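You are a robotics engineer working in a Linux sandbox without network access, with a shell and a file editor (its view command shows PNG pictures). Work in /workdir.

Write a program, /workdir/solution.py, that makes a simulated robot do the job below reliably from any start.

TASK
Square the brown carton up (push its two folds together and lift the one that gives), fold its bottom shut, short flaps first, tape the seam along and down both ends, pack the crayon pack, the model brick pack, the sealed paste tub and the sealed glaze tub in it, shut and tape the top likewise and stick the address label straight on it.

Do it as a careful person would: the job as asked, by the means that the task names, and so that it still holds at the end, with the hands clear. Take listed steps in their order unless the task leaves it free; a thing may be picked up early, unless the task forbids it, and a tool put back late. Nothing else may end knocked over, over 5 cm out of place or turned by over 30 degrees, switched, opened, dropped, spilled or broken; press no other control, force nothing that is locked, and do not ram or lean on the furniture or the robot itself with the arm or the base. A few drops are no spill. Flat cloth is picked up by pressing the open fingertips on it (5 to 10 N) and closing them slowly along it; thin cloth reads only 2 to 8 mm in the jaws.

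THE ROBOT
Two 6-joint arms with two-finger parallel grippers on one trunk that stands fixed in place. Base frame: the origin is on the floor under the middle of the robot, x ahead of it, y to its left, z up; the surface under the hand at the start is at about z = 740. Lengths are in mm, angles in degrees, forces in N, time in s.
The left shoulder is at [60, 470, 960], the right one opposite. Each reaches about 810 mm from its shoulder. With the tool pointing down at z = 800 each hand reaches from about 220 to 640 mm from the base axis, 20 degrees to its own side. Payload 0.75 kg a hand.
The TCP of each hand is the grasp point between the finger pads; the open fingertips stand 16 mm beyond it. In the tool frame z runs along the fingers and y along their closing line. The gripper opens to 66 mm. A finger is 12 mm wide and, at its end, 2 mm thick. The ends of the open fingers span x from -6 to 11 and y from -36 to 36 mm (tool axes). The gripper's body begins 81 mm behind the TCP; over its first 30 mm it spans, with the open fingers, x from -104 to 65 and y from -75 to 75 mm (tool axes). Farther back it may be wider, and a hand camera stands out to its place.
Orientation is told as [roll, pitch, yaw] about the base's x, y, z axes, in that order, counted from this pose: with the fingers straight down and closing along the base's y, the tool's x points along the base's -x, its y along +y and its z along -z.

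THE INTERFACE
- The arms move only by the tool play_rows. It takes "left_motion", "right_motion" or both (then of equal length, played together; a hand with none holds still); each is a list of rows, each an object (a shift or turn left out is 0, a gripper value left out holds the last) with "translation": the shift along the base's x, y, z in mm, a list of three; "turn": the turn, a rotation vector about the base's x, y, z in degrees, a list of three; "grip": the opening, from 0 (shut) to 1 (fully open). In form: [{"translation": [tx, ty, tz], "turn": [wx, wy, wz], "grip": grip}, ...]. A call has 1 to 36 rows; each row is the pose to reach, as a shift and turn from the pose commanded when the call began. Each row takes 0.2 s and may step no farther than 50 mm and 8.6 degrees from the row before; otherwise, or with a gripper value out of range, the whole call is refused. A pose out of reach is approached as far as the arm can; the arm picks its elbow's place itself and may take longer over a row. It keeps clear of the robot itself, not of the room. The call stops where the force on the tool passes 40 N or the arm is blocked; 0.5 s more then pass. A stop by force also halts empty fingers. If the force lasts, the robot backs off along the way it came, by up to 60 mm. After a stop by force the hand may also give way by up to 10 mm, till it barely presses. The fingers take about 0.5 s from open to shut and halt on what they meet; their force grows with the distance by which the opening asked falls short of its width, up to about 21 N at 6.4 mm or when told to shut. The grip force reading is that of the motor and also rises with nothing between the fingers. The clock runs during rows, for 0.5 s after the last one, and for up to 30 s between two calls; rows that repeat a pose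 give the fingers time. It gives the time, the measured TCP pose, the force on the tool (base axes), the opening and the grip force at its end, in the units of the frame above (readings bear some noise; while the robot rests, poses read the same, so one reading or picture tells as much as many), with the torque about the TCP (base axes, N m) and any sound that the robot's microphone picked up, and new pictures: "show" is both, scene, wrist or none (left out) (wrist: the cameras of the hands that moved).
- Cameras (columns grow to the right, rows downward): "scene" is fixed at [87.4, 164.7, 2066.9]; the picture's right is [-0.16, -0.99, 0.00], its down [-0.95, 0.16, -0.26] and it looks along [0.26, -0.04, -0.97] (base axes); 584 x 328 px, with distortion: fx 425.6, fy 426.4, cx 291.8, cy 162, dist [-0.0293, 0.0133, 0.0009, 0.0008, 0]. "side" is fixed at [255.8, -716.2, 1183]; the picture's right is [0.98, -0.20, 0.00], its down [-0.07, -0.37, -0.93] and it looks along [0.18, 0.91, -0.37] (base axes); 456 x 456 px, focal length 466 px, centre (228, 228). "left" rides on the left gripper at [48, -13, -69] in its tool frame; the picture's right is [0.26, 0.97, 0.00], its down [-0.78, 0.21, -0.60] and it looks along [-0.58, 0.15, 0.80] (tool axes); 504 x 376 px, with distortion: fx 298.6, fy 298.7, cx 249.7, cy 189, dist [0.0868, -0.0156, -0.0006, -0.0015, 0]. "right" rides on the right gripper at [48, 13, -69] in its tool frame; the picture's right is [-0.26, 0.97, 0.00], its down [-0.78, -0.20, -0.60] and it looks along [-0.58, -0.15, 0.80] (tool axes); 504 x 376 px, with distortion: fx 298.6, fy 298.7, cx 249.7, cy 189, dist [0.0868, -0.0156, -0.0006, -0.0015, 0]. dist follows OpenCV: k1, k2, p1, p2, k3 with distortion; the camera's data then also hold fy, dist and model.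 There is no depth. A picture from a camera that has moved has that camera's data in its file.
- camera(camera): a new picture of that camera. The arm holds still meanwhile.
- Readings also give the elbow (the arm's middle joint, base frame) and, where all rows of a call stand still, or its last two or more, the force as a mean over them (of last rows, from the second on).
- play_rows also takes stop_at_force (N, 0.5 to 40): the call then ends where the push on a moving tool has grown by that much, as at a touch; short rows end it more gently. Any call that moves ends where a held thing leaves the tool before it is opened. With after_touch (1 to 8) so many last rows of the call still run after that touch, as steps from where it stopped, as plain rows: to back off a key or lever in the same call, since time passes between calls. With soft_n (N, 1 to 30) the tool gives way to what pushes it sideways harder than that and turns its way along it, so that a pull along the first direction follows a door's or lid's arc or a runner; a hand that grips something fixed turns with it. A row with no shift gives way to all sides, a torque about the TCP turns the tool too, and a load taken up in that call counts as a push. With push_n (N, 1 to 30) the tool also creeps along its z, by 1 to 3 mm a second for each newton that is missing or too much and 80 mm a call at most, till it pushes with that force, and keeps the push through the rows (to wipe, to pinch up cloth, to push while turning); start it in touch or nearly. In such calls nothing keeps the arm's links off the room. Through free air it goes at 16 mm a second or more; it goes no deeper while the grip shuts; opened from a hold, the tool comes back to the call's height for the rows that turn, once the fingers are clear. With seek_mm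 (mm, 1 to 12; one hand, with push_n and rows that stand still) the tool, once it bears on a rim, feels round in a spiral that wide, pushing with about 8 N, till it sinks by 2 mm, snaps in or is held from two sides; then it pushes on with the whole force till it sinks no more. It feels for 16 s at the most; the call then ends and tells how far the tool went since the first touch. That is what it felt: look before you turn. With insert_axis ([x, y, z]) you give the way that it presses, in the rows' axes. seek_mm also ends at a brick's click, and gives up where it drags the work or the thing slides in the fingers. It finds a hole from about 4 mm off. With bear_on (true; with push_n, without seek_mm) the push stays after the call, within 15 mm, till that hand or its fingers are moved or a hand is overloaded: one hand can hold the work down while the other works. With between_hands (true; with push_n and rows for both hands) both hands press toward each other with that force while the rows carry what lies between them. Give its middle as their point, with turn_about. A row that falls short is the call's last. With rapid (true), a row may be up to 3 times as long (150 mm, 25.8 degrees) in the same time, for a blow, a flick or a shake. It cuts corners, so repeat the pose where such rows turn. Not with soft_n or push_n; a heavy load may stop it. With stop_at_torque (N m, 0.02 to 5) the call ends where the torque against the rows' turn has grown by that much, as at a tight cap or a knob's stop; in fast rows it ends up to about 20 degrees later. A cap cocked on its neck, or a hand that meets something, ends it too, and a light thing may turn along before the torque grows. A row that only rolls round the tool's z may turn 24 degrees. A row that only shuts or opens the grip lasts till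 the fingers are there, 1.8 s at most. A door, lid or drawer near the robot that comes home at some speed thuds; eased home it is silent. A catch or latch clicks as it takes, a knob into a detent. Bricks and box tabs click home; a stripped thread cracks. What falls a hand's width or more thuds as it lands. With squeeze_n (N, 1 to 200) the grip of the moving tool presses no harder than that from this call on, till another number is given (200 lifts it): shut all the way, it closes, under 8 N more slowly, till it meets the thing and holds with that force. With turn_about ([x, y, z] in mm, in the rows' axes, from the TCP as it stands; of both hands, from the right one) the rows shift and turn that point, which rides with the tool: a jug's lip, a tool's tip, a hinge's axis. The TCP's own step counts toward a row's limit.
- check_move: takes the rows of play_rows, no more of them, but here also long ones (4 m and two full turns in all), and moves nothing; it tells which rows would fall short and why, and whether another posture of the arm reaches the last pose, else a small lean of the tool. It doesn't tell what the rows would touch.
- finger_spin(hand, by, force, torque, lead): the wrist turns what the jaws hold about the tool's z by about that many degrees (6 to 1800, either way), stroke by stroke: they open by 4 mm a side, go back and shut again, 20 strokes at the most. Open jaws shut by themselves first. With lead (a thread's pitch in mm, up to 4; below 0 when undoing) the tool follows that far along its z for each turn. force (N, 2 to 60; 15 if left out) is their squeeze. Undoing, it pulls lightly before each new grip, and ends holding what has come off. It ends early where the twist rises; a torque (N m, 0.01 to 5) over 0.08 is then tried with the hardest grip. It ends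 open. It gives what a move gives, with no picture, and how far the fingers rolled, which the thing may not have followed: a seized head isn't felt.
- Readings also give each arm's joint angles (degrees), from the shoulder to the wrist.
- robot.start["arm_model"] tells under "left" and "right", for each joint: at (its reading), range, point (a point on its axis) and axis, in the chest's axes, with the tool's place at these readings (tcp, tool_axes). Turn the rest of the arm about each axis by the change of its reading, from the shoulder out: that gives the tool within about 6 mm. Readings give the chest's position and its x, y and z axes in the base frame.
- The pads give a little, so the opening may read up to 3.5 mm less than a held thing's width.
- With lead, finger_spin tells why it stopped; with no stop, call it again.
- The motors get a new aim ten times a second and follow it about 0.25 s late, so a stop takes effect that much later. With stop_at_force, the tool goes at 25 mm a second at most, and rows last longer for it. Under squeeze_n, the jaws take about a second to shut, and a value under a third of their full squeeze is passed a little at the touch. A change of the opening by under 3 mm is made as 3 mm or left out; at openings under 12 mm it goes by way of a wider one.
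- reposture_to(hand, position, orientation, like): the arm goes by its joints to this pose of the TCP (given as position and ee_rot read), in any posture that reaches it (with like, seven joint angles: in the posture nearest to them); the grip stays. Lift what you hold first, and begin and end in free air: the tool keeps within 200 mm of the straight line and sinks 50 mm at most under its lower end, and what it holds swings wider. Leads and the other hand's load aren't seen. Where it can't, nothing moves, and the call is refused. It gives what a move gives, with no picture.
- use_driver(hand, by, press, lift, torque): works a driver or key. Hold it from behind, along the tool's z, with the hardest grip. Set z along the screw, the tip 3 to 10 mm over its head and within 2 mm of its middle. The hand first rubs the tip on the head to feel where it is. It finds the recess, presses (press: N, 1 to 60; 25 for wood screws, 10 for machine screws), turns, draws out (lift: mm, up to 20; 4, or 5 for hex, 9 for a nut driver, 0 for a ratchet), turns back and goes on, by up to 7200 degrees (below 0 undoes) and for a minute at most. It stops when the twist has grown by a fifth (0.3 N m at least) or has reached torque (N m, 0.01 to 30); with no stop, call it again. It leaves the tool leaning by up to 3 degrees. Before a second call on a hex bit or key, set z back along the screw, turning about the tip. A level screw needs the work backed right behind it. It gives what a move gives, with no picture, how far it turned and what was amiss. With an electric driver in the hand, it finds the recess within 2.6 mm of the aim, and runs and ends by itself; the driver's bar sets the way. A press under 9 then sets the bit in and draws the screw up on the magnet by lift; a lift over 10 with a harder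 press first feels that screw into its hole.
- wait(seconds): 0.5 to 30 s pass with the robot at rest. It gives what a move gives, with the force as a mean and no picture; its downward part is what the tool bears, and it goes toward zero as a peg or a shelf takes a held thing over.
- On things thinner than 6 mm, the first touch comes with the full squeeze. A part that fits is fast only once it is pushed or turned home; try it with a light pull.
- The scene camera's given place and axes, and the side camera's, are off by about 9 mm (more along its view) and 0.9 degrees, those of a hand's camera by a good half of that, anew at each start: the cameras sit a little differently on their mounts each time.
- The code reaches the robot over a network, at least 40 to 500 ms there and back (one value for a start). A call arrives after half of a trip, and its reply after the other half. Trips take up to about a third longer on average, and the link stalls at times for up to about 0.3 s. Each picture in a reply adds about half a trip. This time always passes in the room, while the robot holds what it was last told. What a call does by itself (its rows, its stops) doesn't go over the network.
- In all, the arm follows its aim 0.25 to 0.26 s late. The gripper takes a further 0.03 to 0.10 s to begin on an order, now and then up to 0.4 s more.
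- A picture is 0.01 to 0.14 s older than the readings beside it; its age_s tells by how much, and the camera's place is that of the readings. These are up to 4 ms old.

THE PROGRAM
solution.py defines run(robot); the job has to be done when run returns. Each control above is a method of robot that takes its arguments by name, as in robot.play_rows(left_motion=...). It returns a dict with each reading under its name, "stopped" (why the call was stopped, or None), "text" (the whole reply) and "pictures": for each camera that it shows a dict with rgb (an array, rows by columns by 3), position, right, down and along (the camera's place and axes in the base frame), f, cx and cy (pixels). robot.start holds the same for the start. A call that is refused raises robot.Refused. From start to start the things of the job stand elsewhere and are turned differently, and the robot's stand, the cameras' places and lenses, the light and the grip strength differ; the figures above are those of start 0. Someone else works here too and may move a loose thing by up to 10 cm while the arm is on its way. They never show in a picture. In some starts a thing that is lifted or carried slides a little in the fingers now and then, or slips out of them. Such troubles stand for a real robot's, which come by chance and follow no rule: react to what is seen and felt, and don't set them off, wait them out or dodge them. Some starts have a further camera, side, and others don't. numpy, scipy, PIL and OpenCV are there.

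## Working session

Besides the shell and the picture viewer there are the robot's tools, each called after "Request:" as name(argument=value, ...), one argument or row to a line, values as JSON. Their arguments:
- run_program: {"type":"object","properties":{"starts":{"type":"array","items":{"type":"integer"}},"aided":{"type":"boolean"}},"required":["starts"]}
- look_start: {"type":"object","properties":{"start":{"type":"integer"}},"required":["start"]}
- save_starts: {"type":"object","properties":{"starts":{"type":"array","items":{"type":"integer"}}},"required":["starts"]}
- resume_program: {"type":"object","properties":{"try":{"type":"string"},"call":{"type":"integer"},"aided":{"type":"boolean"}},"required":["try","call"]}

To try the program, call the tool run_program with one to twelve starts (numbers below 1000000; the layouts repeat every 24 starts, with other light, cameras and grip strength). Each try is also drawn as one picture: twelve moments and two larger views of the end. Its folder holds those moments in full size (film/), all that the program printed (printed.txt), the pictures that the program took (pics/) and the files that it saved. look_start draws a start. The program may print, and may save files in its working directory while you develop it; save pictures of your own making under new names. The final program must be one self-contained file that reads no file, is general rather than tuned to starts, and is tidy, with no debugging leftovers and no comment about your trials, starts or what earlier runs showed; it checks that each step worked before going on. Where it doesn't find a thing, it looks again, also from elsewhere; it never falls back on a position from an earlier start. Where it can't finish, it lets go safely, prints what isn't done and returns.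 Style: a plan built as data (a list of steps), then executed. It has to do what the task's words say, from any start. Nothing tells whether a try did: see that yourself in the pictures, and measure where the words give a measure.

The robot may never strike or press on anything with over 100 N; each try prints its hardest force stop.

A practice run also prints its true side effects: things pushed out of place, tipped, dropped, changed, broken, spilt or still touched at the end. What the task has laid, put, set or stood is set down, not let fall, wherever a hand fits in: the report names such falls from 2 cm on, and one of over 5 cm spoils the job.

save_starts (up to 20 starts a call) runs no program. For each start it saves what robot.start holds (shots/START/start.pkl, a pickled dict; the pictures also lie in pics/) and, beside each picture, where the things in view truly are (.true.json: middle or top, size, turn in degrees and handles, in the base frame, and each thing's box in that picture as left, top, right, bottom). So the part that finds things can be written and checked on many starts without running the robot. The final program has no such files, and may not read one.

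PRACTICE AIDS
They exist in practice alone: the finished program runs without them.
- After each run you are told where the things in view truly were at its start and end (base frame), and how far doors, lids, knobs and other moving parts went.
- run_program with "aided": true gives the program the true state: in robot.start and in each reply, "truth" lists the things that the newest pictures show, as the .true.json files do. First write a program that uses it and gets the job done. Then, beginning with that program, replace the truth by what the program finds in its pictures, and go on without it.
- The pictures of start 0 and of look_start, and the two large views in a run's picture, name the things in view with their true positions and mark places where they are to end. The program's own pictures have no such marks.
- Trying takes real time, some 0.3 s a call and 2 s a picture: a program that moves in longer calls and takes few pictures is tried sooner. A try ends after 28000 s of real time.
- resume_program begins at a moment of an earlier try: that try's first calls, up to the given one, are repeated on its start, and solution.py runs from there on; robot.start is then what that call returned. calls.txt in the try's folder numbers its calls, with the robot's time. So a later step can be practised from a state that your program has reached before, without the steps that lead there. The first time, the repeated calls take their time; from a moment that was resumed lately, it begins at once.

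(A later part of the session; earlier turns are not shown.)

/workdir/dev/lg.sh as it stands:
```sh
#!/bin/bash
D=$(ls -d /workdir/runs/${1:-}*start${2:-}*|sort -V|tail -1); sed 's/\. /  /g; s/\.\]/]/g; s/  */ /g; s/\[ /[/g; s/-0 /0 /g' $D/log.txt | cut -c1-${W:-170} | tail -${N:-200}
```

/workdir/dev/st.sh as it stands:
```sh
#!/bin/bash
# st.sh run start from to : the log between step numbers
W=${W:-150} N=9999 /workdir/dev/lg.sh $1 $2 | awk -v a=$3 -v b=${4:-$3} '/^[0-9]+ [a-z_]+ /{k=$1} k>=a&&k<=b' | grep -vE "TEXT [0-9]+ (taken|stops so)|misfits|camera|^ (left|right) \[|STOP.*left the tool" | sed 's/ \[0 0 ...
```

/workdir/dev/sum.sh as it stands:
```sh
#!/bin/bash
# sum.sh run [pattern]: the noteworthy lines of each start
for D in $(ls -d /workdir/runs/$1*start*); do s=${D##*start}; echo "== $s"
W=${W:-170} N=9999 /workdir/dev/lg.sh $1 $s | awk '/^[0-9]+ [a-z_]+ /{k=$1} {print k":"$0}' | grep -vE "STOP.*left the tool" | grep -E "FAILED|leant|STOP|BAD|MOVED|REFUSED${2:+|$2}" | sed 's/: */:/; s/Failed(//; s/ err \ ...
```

Request:
run_program(
  starts=[229,231,233,234],
  aided=true,
)

```text
start 229: the program ran to its end; ended at 1314 s after 653 calls; force stops 3, the hardest at 44 N; side effects: post label is still touched; picture: runs/110_start229/film.png
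truly, at the start (base frame, mm): crayon pack middle [298.0, 272.0, 758.0], turned -89.0 degrees; brown carton inside top [304.0, -44.0, 818.0], turned -65.0 degrees; model brick pack middle [389.0, 183.0, 765.0], turned -89.0 degrees; sealed paste tub middle [388.0, 293.0, 768.0], turned -89.0 degrees; sealed glaze tub middle [300.0, 164.0, 767.0], turned -89.0 degrees; address label middle [494.0, 231.0, 815.0], turned -96.0 degrees; brown carton left wall middle [330.0, 7.0, 748.0], turned to 2.0 degrees (shut 90.0, open 0.0); order parts board middle [344.0, 232.0, 744.0], turned -89.0 degrees; brown carton left bottom flap middle [253.0, -29.0, 748.0], turned to 0.0 degrees (shut 90.0, open 0.0); brown carton front bottom flap middle [264.0, -62.0, 742.0], turned to 0.0 degrees (shut 90.0, open 0.0); brown carton left top flap middle [407.0, 42.0, 748.0], turned to 0.0 degrees (shut 90.0, open 0.0); brown carton back wall middle [408.0, -161.0, 751.0], turned to 178.0 degrees (shut 90.0, open 0.0); brown carton front top flap middle [426.0, 12.0, 742.0], turned to 0.0 degrees (shut 90.0, open 0.0); label feeder middle [520.0, 228.0, 777.0], turned -96.0 degrees; brown carton back bottom flap middle [327.0, -198.0, 751.0], turned to 0.0 degrees (shut 90.0, open 0.0); brown carton back top flap middle [488.0, -124.0, 751.0], turned to 0.0 degrees (shut 90.0, open 0.0)
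truly, at the end (base frame, mm): brown carton middle [276.0, -8.0, 866.0], turned -86.0 degrees; crayon pack middle [298.0, 272.0, 758.0], turned -89.0 degrees; brown carton inside top [352.0, -3.0, 911.0], turned -86.0 degrees; model brick pack middle [389.0, 183.0, 765.0], turned -89.0 degrees; sealed paste tub middle [388.0, 293.0, 768.0], turned -89.0 degrees; sealed glaze tub middle [300.0, 164.0, 767.0], turned -89.0 degrees; address label middle [494.0, 231.0, 816.0], turned -96.0 degrees; brown carton left wall middle [344.0, 106.0, 866.0], turned to 87.5 degrees (shut 90.0, open 0.0); brown carton right wall middle [361.0, -117.0, 866.0], turned to 87.5 degrees (shut 90.0, open 0.0); brown carton right top flap middle [361.0, -116.0, 782.0], turned to 1.3 degrees (shut 90.0, open 0.0); brown carton left bottom flap middle [345.0, 68.0, 913.0], turned to 89.8 degrees (shut 90.0, open 0.0); brown carton left top flap middle [344.0, 105.0, 782.0], turned to 1.4 degrees (shut 90.0, open 0.0); brown carton right bottom flap middle [360.0, -79.0, 911.0], turned to 93.1 degrees (shut 90.0, open 0.0); brown carton back wall middle [429.0, -3.0, 866.0], turned to 92.5 degrees (shut 90.0, open 0.0); brown carton back bottom flap middle [391.0, -6.0, 917.0], turned to 89.9 degrees (shut 90.0, open 0.0); brown carton back top flap middle [429.0, -3.0, 778.0], turned to 0.6 degrees (shut 90.0, open 0.0)
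truly, parts that move: brown carton left wall turns from 90 (shut) to 0 (open) degrees: 2 at the start, 2 to 135 on the way, 87.5 at the end; brown carton left bottom flap turns from 90 (shut) to 0 (open) degrees: 0 at the start, 0 to 155.4 on the way, 89.8 at the end; brown carton front bottom flap turns from 90 (shut) to 0 (open) degrees: 0 at the start, -2.5 to 90.4 on the way, 90.1 at the end; brown carton left top flap turns from 90 (shut) to 0 (open) degrees: 0 at the start, 0 to 5.6 on the way, 1.4 at the end; brown carton back wall turns from 90 (shut) to 0 (open) degrees: 178 at the start, 45 to 178 on the way, 92.5 at the end; brown carton front top flap turns from 90 (shut) to 0 (open) degrees: 0 at the start, 0 to 1.8 on the way, 0.8 at the end; brown carton back bottom flap turns from 90 (shut) to 0 (open) degrees: 0 at the start, -3.5 to 90.5 on the way, 89.9 at the end; brown carton back top flap turns from 90 (shut) to 0 (open) degrees: 0 at the start, -0.1 to 1.4 on the way, 0.6 at the end
turn_over: stopped in row 3 (left hand): the force on the tool passed its limit at 43 N (the readings are from after the stop); the commanded pose is now the measured one
turn_over: stopped in row 6 (left hand): the force on the tool passed its limit at 40 N (the readings are from after the stop); the commanded pose is now the measured one

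start 231: the program ran to its end; ended at 2657 s after 1199 calls; force stops 0; side effects: none; picture: runs/110_start231/film.png
truly, at the start (base frame, mm): brown carton middle [473.0, -29.0, 742.0], turned -91.0 degrees; crayon pack middle [387.0, 280.0, 758.0], turned -99.0 degrees; brown carton inside top [429.0, -29.0, 818.0], turned -91.0 degrees; model brick pack middle [462.0, 177.0, 765.0], turned -99.0 degrees; sealed paste tub middle [479.0, 285.0, 768.0], turned -99.0 degrees; sealed glaze tub middle [370.0, 173.0, 767.0], turned -99.0 degrees; address label middle [614.0, 288.0, 815.0], turned -93.0 degrees; brown carton front bottom flap middle [384.0, -28.0, 742.0], turned to 0.0 degrees (shut 90.0, open 0.0); brown carton left bottom flap middle [389.0, 7.0, 748.0], turned to 0.0 degrees (shut 90.0, open 0.0); brown carton back bottom flap middle [383.0, -178.0, 751.0], turned to 0.0 degrees (shut 90.0, open 0.0); brown carton right bottom flap middle [386.0, -213.0, 744.0], turned to -0.0 degrees (shut 90.0, open 0.0); order parts board middle [425.0, 233.0, 744.0], turned -99.0 degrees; brown carton left wall middle [473.0, 6.0, 748.0], turned to 2.0 degrees (shut 90.0, open 0.0); brown carton back wall middle [472.0, -179.0, 751.0], turned to 178.0 degrees (shut 90.0, open 0.0); brown carton right wall middle [471.0, -214.0, 744.0], turned to 2.0 degrees (shut 90.0, open 0.0); brown carton left top flap middle [558.0, 5.0, 748.0], turned to 0.0 degrees (shut 90.0, open 0.0)
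truly, at the end (base frame, mm): brown carton middle [485.0, -93.0, 792.0], turned -68.0 degrees; crayon pack middle [391.0, -75.0, 757.0], turned 111.0 degrees; brown carton inside top [414.0, -122.0, 748.0], turned -68.0 degrees; model brick pack middle [452.0, -131.0, 763.0], turned 24.0 degrees; sealed paste tub middle [384.0, -160.0, 766.0], turned 117.0 degrees; sealed glaze tub middle [448.0, -82.0, 765.0], turned 69.0 degrees; address label middle [383.0, -140.0, 845.0], turned -158.0 degrees; brown carton right top flap middle [441.0, -194.0, 835.0], turned to 96.4 degrees (shut 90.0, open 0.0); brown carton back top flap middle [380.0, -142.0, 843.0], turned to 90.0 degrees (shut 90.0, open 0.0); brown carton right wall middle [457.0, -228.0, 792.0], turned to 87.7 degrees (shut 90.0, open 0.0); brown carton back wall middle [345.0, -156.0, 792.0], turned to 92.3 degrees (shut 90.0, open 0.0); red tape gun middle [521.0, -395.0, 769.0], turned 9.0 degrees; order parts board middle [425.0, 233.0, 744.0], turned -99.0 degrees; brown carton right bottom flap middle [441.0, -193.0, 745.0], turned to 89.7 degrees (shut 90.0, open 0.0); brown carton front top flap middle [450.0, -107.0, 843.0], turned to 90.3 degrees (shut 90.0, open 0.0); brown carton back bottom flap middle [380.0, -142.0, 742.0], turned to 90.0 degrees (shut 90.0, open 0.0)
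truly, parts that move: brown carton front bottom flap turns from 90 (shut) to 0 (open) degrees: 0 at the start, -2.4 to 90.5 on the way, 90 at the end; brown carton left bottom flap turns from 90 (shut) to 0 (open) degrees: 0 at the start, 0 to 156.4 on the way, 89.7 at the end; brown carton back bottom flap turns from 90 (shut) to 0 (open) degrees: 0 at the start, -2.9 to 90.5 on the way, 90 at the end; brown carton right bottom flap turns from 90 (shut) to 0 (open) degrees: -0 at the start, -0 to 160.2 on the way, 89.7 at the end; brown carton left wall turns from 90 (shut) to 0 (open) degrees: 2 at the start, 2 to 135 on the way, 87.7 at the end; brown carton back wall turns from 90 (shut) to 0 (open) degrees: 178 at the start, 45 to 178 on the way, 92.3 at the end; brown carton right wall turns from 90 (shut) to 0 (open) degrees: 2 at the start, 2 to 135 on the way, 87.7 at the end; brown carton left top flap turns from 90 (shut) to 0 (open) degrees: 0 at the start, 0 to 155.1 on the way, 93.3 at the end
pack: the crayon pack is not in the hand
pack: stopped in row 5 (left hand): the held thing left the tool; the commanded pose is now the measured one
The carton is packed, taped and labelled.

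start 233: the program ran to its end; ended at 1360 s after 568 calls; force stops 1, the hardest at 41 N; side effects: none; picture: runs/110_start233/film.png
truly, at the start (base frame, mm): crayon pack middle [441.0, 266.0, 758.0], turned 89.0 degrees; brown carton inside top [350.0, -10.0, 818.0], turned -90.0 degrees; model brick pack middle [353.0, 358.0, 765.0], turned 89.0 degrees; sealed paste tub middle [351.0, 248.0, 768.0], turned 89.0 degrees; sealed glaze tub middle [443.0, 374.0, 767.0], turned 89.0 degrees; address label middle [529.0, 245.0, 815.0], turned -90.0 degrees; brown carton left bottom flap middle [310.0, 25.0, 748.0], turned to 0.0 degrees (shut 90.0, open 0.0); brown carton front bottom flap middle [306.0, -10.0, 742.0], turned to 0.0 degrees (shut 90.0, open 0.0); order parts board middle [397.0, 307.0, 744.0], turned 89.0 degrees; brown carton back bottom flap middle [306.0, -160.0, 751.0], turned to 0.0 degrees (shut 90.0, open 0.0); brown carton left wall middle [395.0, 25.0, 748.0], turned to 2.0 degrees (shut 90.0, open 0.0); brown carton back wall middle [395.0, -160.0, 751.0], turned to 178.0 degrees (shut 90.0, open 0.0); brown carton right bottom flap middle [310.0, -195.0, 744.0], turned to -0.0 degrees (shut 90.0, open 0.0); label feeder middle [555.0, 245.0, 777.0], turned -90.0 degrees; brown carton right wall middle [395.0, -195.0, 744.0], turned to 2.0 degrees (shut 90.0, open 0.0); brown carton left top flap middle [480.0, 25.0, 748.0], turned to 0.0 degrees (shut 90.0, open 0.0)
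truly, at the end (base frame, mm): brown carton middle [446.0, -3.0, 792.0], turned -89.0 degrees; crayon pack middle [441.0, 266.0, 758.0], turned 89.0 degrees; brown carton inside top [369.0, -5.0, 748.0], turned -89.0 degrees; model brick pack middle [353.0, 358.0, 765.0], turned 89.0 degrees; sealed paste tub middle [351.0, 248.0, 768.0], turned 89.0 degrees; sealed glaze tub middle [443.0, 374.0, 767.0], turned 89.0 degrees; address label middle [529.0, 245.0, 815.0], turned -90.0 degrees; brown carton back top flap middle [293.0, -13.0, 881.0], turned to 0.8 degrees (shut 90.0, open 0.0); brown carton left top flap middle [366.0, 103.0, 877.0], turned to 0.4 degrees (shut 90.0, open 0.0); brown carton right top flap middle [372.0, -119.0, 877.0], turned to 1.3 degrees (shut 90.0, open 0.0); brown carton back wall middle [293.0, -13.0, 792.0], turned to 92.4 degrees (shut 90.0, open 0.0); brown carton front top flap middle [446.0, -3.0, 881.0], turned to 0.5 degrees (shut 90.0, open 0.0); brown carton left wall middle [366.0, 104.0, 792.0], turned to 87.6 degrees (shut 90.0, open 0.0); brown carton right wall middle [372.0, -120.0, 792.0], turned to 87.6 degrees (shut 90.0, open 0.0); brown carton back bottom flap middle [331.0, -12.0, 742.0], turned to 90.0 degrees (shut 90.0, open 0.0); brown carton left bottom flap middle [369.0, 65.0, 746.0], turned to 90.0 degrees (shut 90.0, open 0.0)
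truly, parts that move: brown carton left bottom flap turns from 90 (shut) to 0 (open) degrees: 0 at the start, 0 to 154.4 on the way, 90 at the end; brown carton front bottom flap turns from 90 (shut) to 0 (open) degrees: 0 at the start, -1.2 to 90.4 on the way, 90.1 at the end; brown carton back bottom flap turns from 90 (shut) to 0 (open) degrees: 0 at the start, -3.6 to 90.5 on the way, 90 at the end; brown carton left wall turns from 90 (shut) to 0 (open) degrees: 2 at the start, 2 to 135 on the way, 87.6 at the end; brown carton back wall turns from 90 (shut) to 0 (open) degrees: 178 at the start, 45 to 178 on the way, 92.4 at the end; brown carton right bottom flap turns from 90 (shut) to 0 (open) degrees: -0 at the start, -0 to 160.9 on the way, 94.2 at the end; brown carton right wall turns from 90 (shut) to 0 (open) degrees: 2 at the start, 2 to 135 on the way, 87.6 at the end; brown carton left top flap turns from 90 (shut) to 0 (open) degrees: 0 at the start, 0 to 0.4 on the way, 0.4 at the end
turn_over: stopped in row 4 (left hand): the force on the tool passed its limit at 41 N (the readings are from after the stop); the commanded pose is now the measured one
recover: no free way for the right arm

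start 234: the program ran to its end; ended at 483 s after 245 calls; force stops 3, the hardest at 43 N; side effects: tape gun is still touched; picture: runs/110_start234/film.png
truly, at the start (base frame, mm): brown carton middle [444.0, -24.0, 742.0], turned -100.0 degrees; crayon pack middle [382.0, 264.0, 758.0], turned 67.0 degrees; brown carton inside top [400.0, -16.0, 818.0], turned -100.0 degrees; model brick pack middle [334.0, 382.0, 765.0], turned 67.0 degrees; sealed paste tub middle [291.0, 280.0, 768.0], turned 67.0 degrees; sealed glaze tub middle [424.0, 363.0, 767.0], turned 67.0 degrees; address label middle [529.0, 230.0, 815.0], turned -94.0 degrees; brown carton left bottom flap middle [367.0, 26.0, 748.0], turned to 0.0 degrees (shut 90.0, open 0.0); brown carton front bottom flap middle [357.0, -8.0, 742.0], turned to 0.0 degrees (shut 90.0, open 0.0); brown carton left wall middle [450.0, 11.0, 748.0], turned to 2.0 degrees (shut 90.0, open 0.0); order parts board middle [356.0, 318.0, 744.0], turned 67.0 degrees; brown carton back bottom flap middle [330.0, -156.0, 751.0], turned to 0.0 degrees (shut 90.0, open 0.0); brown carton back wall middle [417.0, -171.0, 751.0], turned to 178.0 degrees (shut 90.0, open 0.0); brown carton right bottom flap middle [327.0, -191.0, 744.0], turned to -0.0 degrees (shut 90.0, open 0.0); label feeder middle [555.0, 228.0, 777.0], turned -94.0 degrees; brown carton left top flap middle [534.0, -5.0, 748.0], turned to 0.0 degrees (shut 90.0, open 0.0)
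truly, at the end (base frame, mm): brown carton middle [482.0, -48.0, 742.0], turned -91.0 degrees; crayon pack middle [382.0, 264.0, 758.0], turned 67.0 degrees; brown carton inside top [437.0, -47.0, 818.0], turned -91.0 degrees; model brick pack middle [334.0, 382.0, 765.0], turned 67.0 degrees; sealed paste tub middle [291.0, 280.0, 768.0], turned 67.0 degrees; sealed glaze tub middle [424.0, 363.0, 767.0], turned 67.0 degrees; address label middle [529.0, 230.0, 815.0], turned -94.0 degrees; brown carton front bottom flap middle [393.0, -46.0, 742.0], turned to 0.1 degrees (shut 90.0, open 0.0); brown carton right bottom flap middle [394.0, -231.0, 744.0], turned to 0.0 degrees (shut 90.0, open 0.0); brown carton left bottom flap middle [398.0, -11.0, 748.0], turned to 0.3 degrees (shut 90.0, open 0.0); brown carton back bottom flap middle [390.0, -196.0, 751.0], turned to 0.0 degrees (shut 90.0, open 0.0); brown carton right wall middle [479.0, -233.0, 744.0], turned to 2.0 degrees (shut 90.0, open 0.0); red tape gun middle [460.0, -373.0, 770.0], turned -23.0 degrees; brown carton back wall middle [479.0, -197.0, 751.0], turned to 178.0 degrees (shut 90.0, open 0.0); brown carton left wall middle [483.0, -12.0, 748.0], turned to 2.0 degrees (shut 90.0, open 0.0); brown carton right top flap middle [564.0, -234.0, 744.0], turned to -0.0 degrees (shut 90.0, open 0.0)
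truly, parts that move: brown carton left bottom flap turns from 90 (shut) to 0 (open) degrees: 0 at the start, 0 to 0.3 on the way, 0.3 at the end; brown carton front bottom flap turns from 90 (shut) to 0 (open) degrees: 0 at the start, 0 to 0.1 on the way, 0.1 at the end; brown carton left wall turns from 90 (shut) to 0 (open) degrees: 2 at the start, 2 to 2 on the way, 2 at the end; brown carton back bottom flap turns from 90 (shut) to 0 (open) degrees: 0 at the start, 0 to 0 on the way, 0 at the end; brown carton back wall turns from 90 (shut) to 0 (open) degrees: 178 at the start, 178 to 178 on the way, 178 at the end; brown carton right bottom flap turns from 90 (shut) to 0 (open) degrees: -0 at the start, -0 to -0 on the way, 0 at the end; brown carton left top flap turns from 90 (shut) to 0 (open) degrees: 0 at the start, 0 to 0 on the way, 0 at the end; brown carton right wall turns from 90 (shut) to 0 (open) degrees: 2 at the start, 2 to 2 on the way, 2 at the end
open_up: stopped in row 5 (right hand): the force on the tool passed its limit at 40 N (the readings are from after the stop); the commanded pose is now the measured one
open_up: stopped in row 4 (right hand): the force on the tool passed its limit at 42 N (the readings are from after the stop); the commanded pose is now the measured one
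```

```bash
cd /workdir; dev/sum.sh 110; dev/st.sh 110 229 16 | head -32 | cut -c1-140
```

```text
== 229
16:STOP 536 stopped in row 3 (left hand): the force on the tool passed its limit at 43 N (the readings are from after the stop); the commanded pose is now the mea
16:FAILED @538 Stopped('stopped in row 3 (left hand): the force on the tool passed its limit at 43 N (the readings are from after the stop); the commanded pose is now the me
16:STOP 592 stopped in row 6 (left hand): the force on the tool passed its limit at 40 N (the readings are from after the stop); the commanded pose is now the mea
16:FAILED @594 Stopped('stopped in row 6 (left hand): the force on the tool passed its limit at 40 N (the readings are from after the stop); the commanded pose is now the me
16:STOP 650 stopped in row 3 (left hand): the force on the tool passed its limit at 44 N (the readings are from after the stop); the commanded pose is now the mea
16:FAILED @652 Stopped('stopped in row 3 (left hand): the force on the tool passed its limit at 44 N (the readings are from after the stop); the commanded pose is now the me
== 231
18:FAILED @599 'the crayon pack is not in the hand') pack:511 check_hold:87 check_hold:534
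19:FAILED @676 Stopped('stopped in row 5 (left hand): the held thing left the tool; the commanded pose is now the measured one') pack:510 move:339 play:38 play:306
== 233
16:STOP 530 stopped in row 4 (left hand): the force on the tool passed its limit at 41 N (the readings are from after the stop); the commanded pose is now the mea
16:FAILED @532 Stopped('stopped in row 4 (left hand): the force on the tool passed its limit at 41 N (the readings are from after the stop); the commanded pose is now the me
16:FAILED @538 Unreachable('no free way for the right arm') recover:597 clear_hands:590 park:97 travel:80 go:86 route:98
16:FAILED @567 'the carton does not show as expected') recover:603 see_carton:137
== 234
3:STOP 146 stopped in row 5 (right hand): the force on the tool passed its limit at 40 N (the readings are from after the stop); the commanded pose is now the me
3:FAILED @148 Stopped('stopped in row 5 (right hand): the force on the tool passed its limit at 40 N (the readings are from after the stop); the commanded pose is now the m
3:STOP 207 stopped in row 4 (right hand): the force on the tool passed its limit at 42 N (the readings are from after the stop); the commanded pose is now the me
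3:FAILED @209 Stopped('stopped in row 4 (right hand): the force on the tool passed its limit at 42 N (the readings are from after the stop); the commanded pose is now the m
3:STOP 242 stopped in row 4 (right hand): the force on the tool passed its limit at 43 N (the readings are from after the stop); the commanded pose is now the me
3:FAILED @244 Stopped('stopped in row 4 (right hand): the force on the tool passed its limit at 43 N (the readings are from after the stop); the commanded pose is now the m
16 turn_over @461 214MB 65s
 473 l[116 38 3][0 0 1] g50 r[-116 38 3]g50 c [-2 0 -0] [0 0 0] 92 [93 96 90 90]
 475 l[113 38 3][1 3 1] g50 r[-113 38 3][-1 -2 1] g50 c [-1 0 -0] [0 0 1] 92 [93 96 90 90]
 477 l[113 38 14][0 2 -1] g50 r[-113 38 14][-2 -2 1] g50 c [-2 0 11] [0 1 1] 92 [93 96 90 90]
 479 l[116 28 44][-1 3 1] g50 r[-109 33 40][-3 -1 -1] g50 c [0 -5 27] [16 -1 0] 92 [93 96 90 90]
 481 l[118 17 62][1 3 -0] g50 r[-106 28 55][-1 0 0] g50 c [4 -7 35] [30 -2 -1] 92 [93 96 90 90]
 483 l[121 5 66][1 4 -0] g50 r[-103 23 59][-1 0 0] g50 c [7 -8 31] [45 -3 -2] 92 [93 96 90 90]
 485 l[124 -7 57][1 4 -2] g50 r[-100 18 50][-1 0 2] g50 c [10 -7 17] [60 -3 -4] 92 [93 96 90 90]
 487 l[127 -18 35][2 5 -1] g50 r[-96 12 31][-1 -1 0] g50 c [13 -6 -6] [75 -5 -5] 92 [92 95 90 90]
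 489 l[129 -28 1][1 3 -0] g50 r[-93 7 1][-2 -1 -1] g50 c [17 -4 -38] [89 -7 -6] 92 [92 95 90 90]
 491 l[129 -28 -11][1 3 0] g50 r[-93 7 -11][-2 -1 2] g50 c [16 -4 -48] [-90 6 -6] 88 [0 0 0 1]
 493 l[154 -32 -10][-1 1 2] g50 r[-118 11 -10][0 1 -1] g50 c [19 -1 -48] [90 -6 -6] 92 [92 95 90 90]
 carton 0499l [403 -109 818] 104 open 93 [90 90 90 90] share 0.87/574 e 0 [92 95 90 90]
 519 l[116 38 -43][0 1 -3] g50 r[-116 38 -43][0 -1 -0] g50 c [-2 0 0] [0 0 -0] 92 [92 95 90 90]
 521 l[113 38 -43][2 1 0] g50 r[-113 38 -43][0 -1 -1] g50 c [-3 0 1] [0 -1 -0] 92 [92 95 90 90]
 523 l[113 49 -43][1 3 0] g50 r[-113 49 -43][-1 -2 1] g50 c [-2 11 2] [0 -1 1] 92 [92 95 90 90]
 525 l[130 74 -32][0 3 1] g50 r[-95 70 -37][-2 -1 0] g50 c [14 24 -0] [15 -2 2] 92 [92 95 90 90]
 527 l[148 88 -19][0 4 2] g50 r[-77 81 -31][-2 -1 0] g50 c [33 30 -4] [30 -4 3] 92 [91 94 90 90]
 529 l[165 90 -6][1 2 0] g50 r[-59 82 -25][-1 -2 -1] g50 c [53 26 -12] [44 -5 4] 92 [91 94 90 90]
 531 l[182 80 7][1 1 1] g50 r[-41 73 -20][-1 -1 0] g50 c [71 18 -16] [59 -6 5] 92 [91 94 90 90]
 533 l[199 59 19][2 1 -1] g50 r[-23 55 -14][0 0 -2] g50 c [90 3 -24] [74 -7 6] 92 [90 94 90 90]
 535 l[217 28 31][0 8 -4] g50 r[-5 28 -7][-5 0 1] g50 c [106 -13 -27] [87 -5 7] 92 [90 94 90 90]
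 STOP 536 stopped in row 3 (left hand): the force on the tool passed its limit at 43 N (the readings are from after the stop); the commanded
FAILED @538 Stopped('stopped in row 3 (left hand): the force on the tool passed its limit at 43 N (the readings are from after the stop); th
None recover @539 214MB 75s
 carton 0553l [405 -17 818] 94 open 90 [90 90 90 90] share 0.35/207 e -3 [90 94 90 90]
 carton 0561l [394 -29 817] 94 open 81 [90 90 90 90] share 0.29/197 e -12 [90 94 90 90]
16 turn_over @565 215MB 84s
 577 l[116 38 -43][-1 1 1] g50 r[-116 38 -43][0 0 -0] g50 c [1 -25 -36] [90 -1 1] 92 [90 93 90 90]
 579 l[113 38 -43][0 1 1] g50 r[-113 38 -43][-2 0 1] g50 c [0 -25 -35] [90 -1 1] 92 [90 93 90 90]
 581 l[113 55 -43][-1 1 2] g50 r[-113 55 -43][-3 1 -0] g50 c [-1 -9 -35] [90 -2 1] 92 [90 93 90 90]
 583 l[117 75 -37][-1 0 -1] g50 r[-108 75 -37][-2 0 -0] g50 c [4 10 -47] [-74 0 -1] 88 [3 1 0 1]
```

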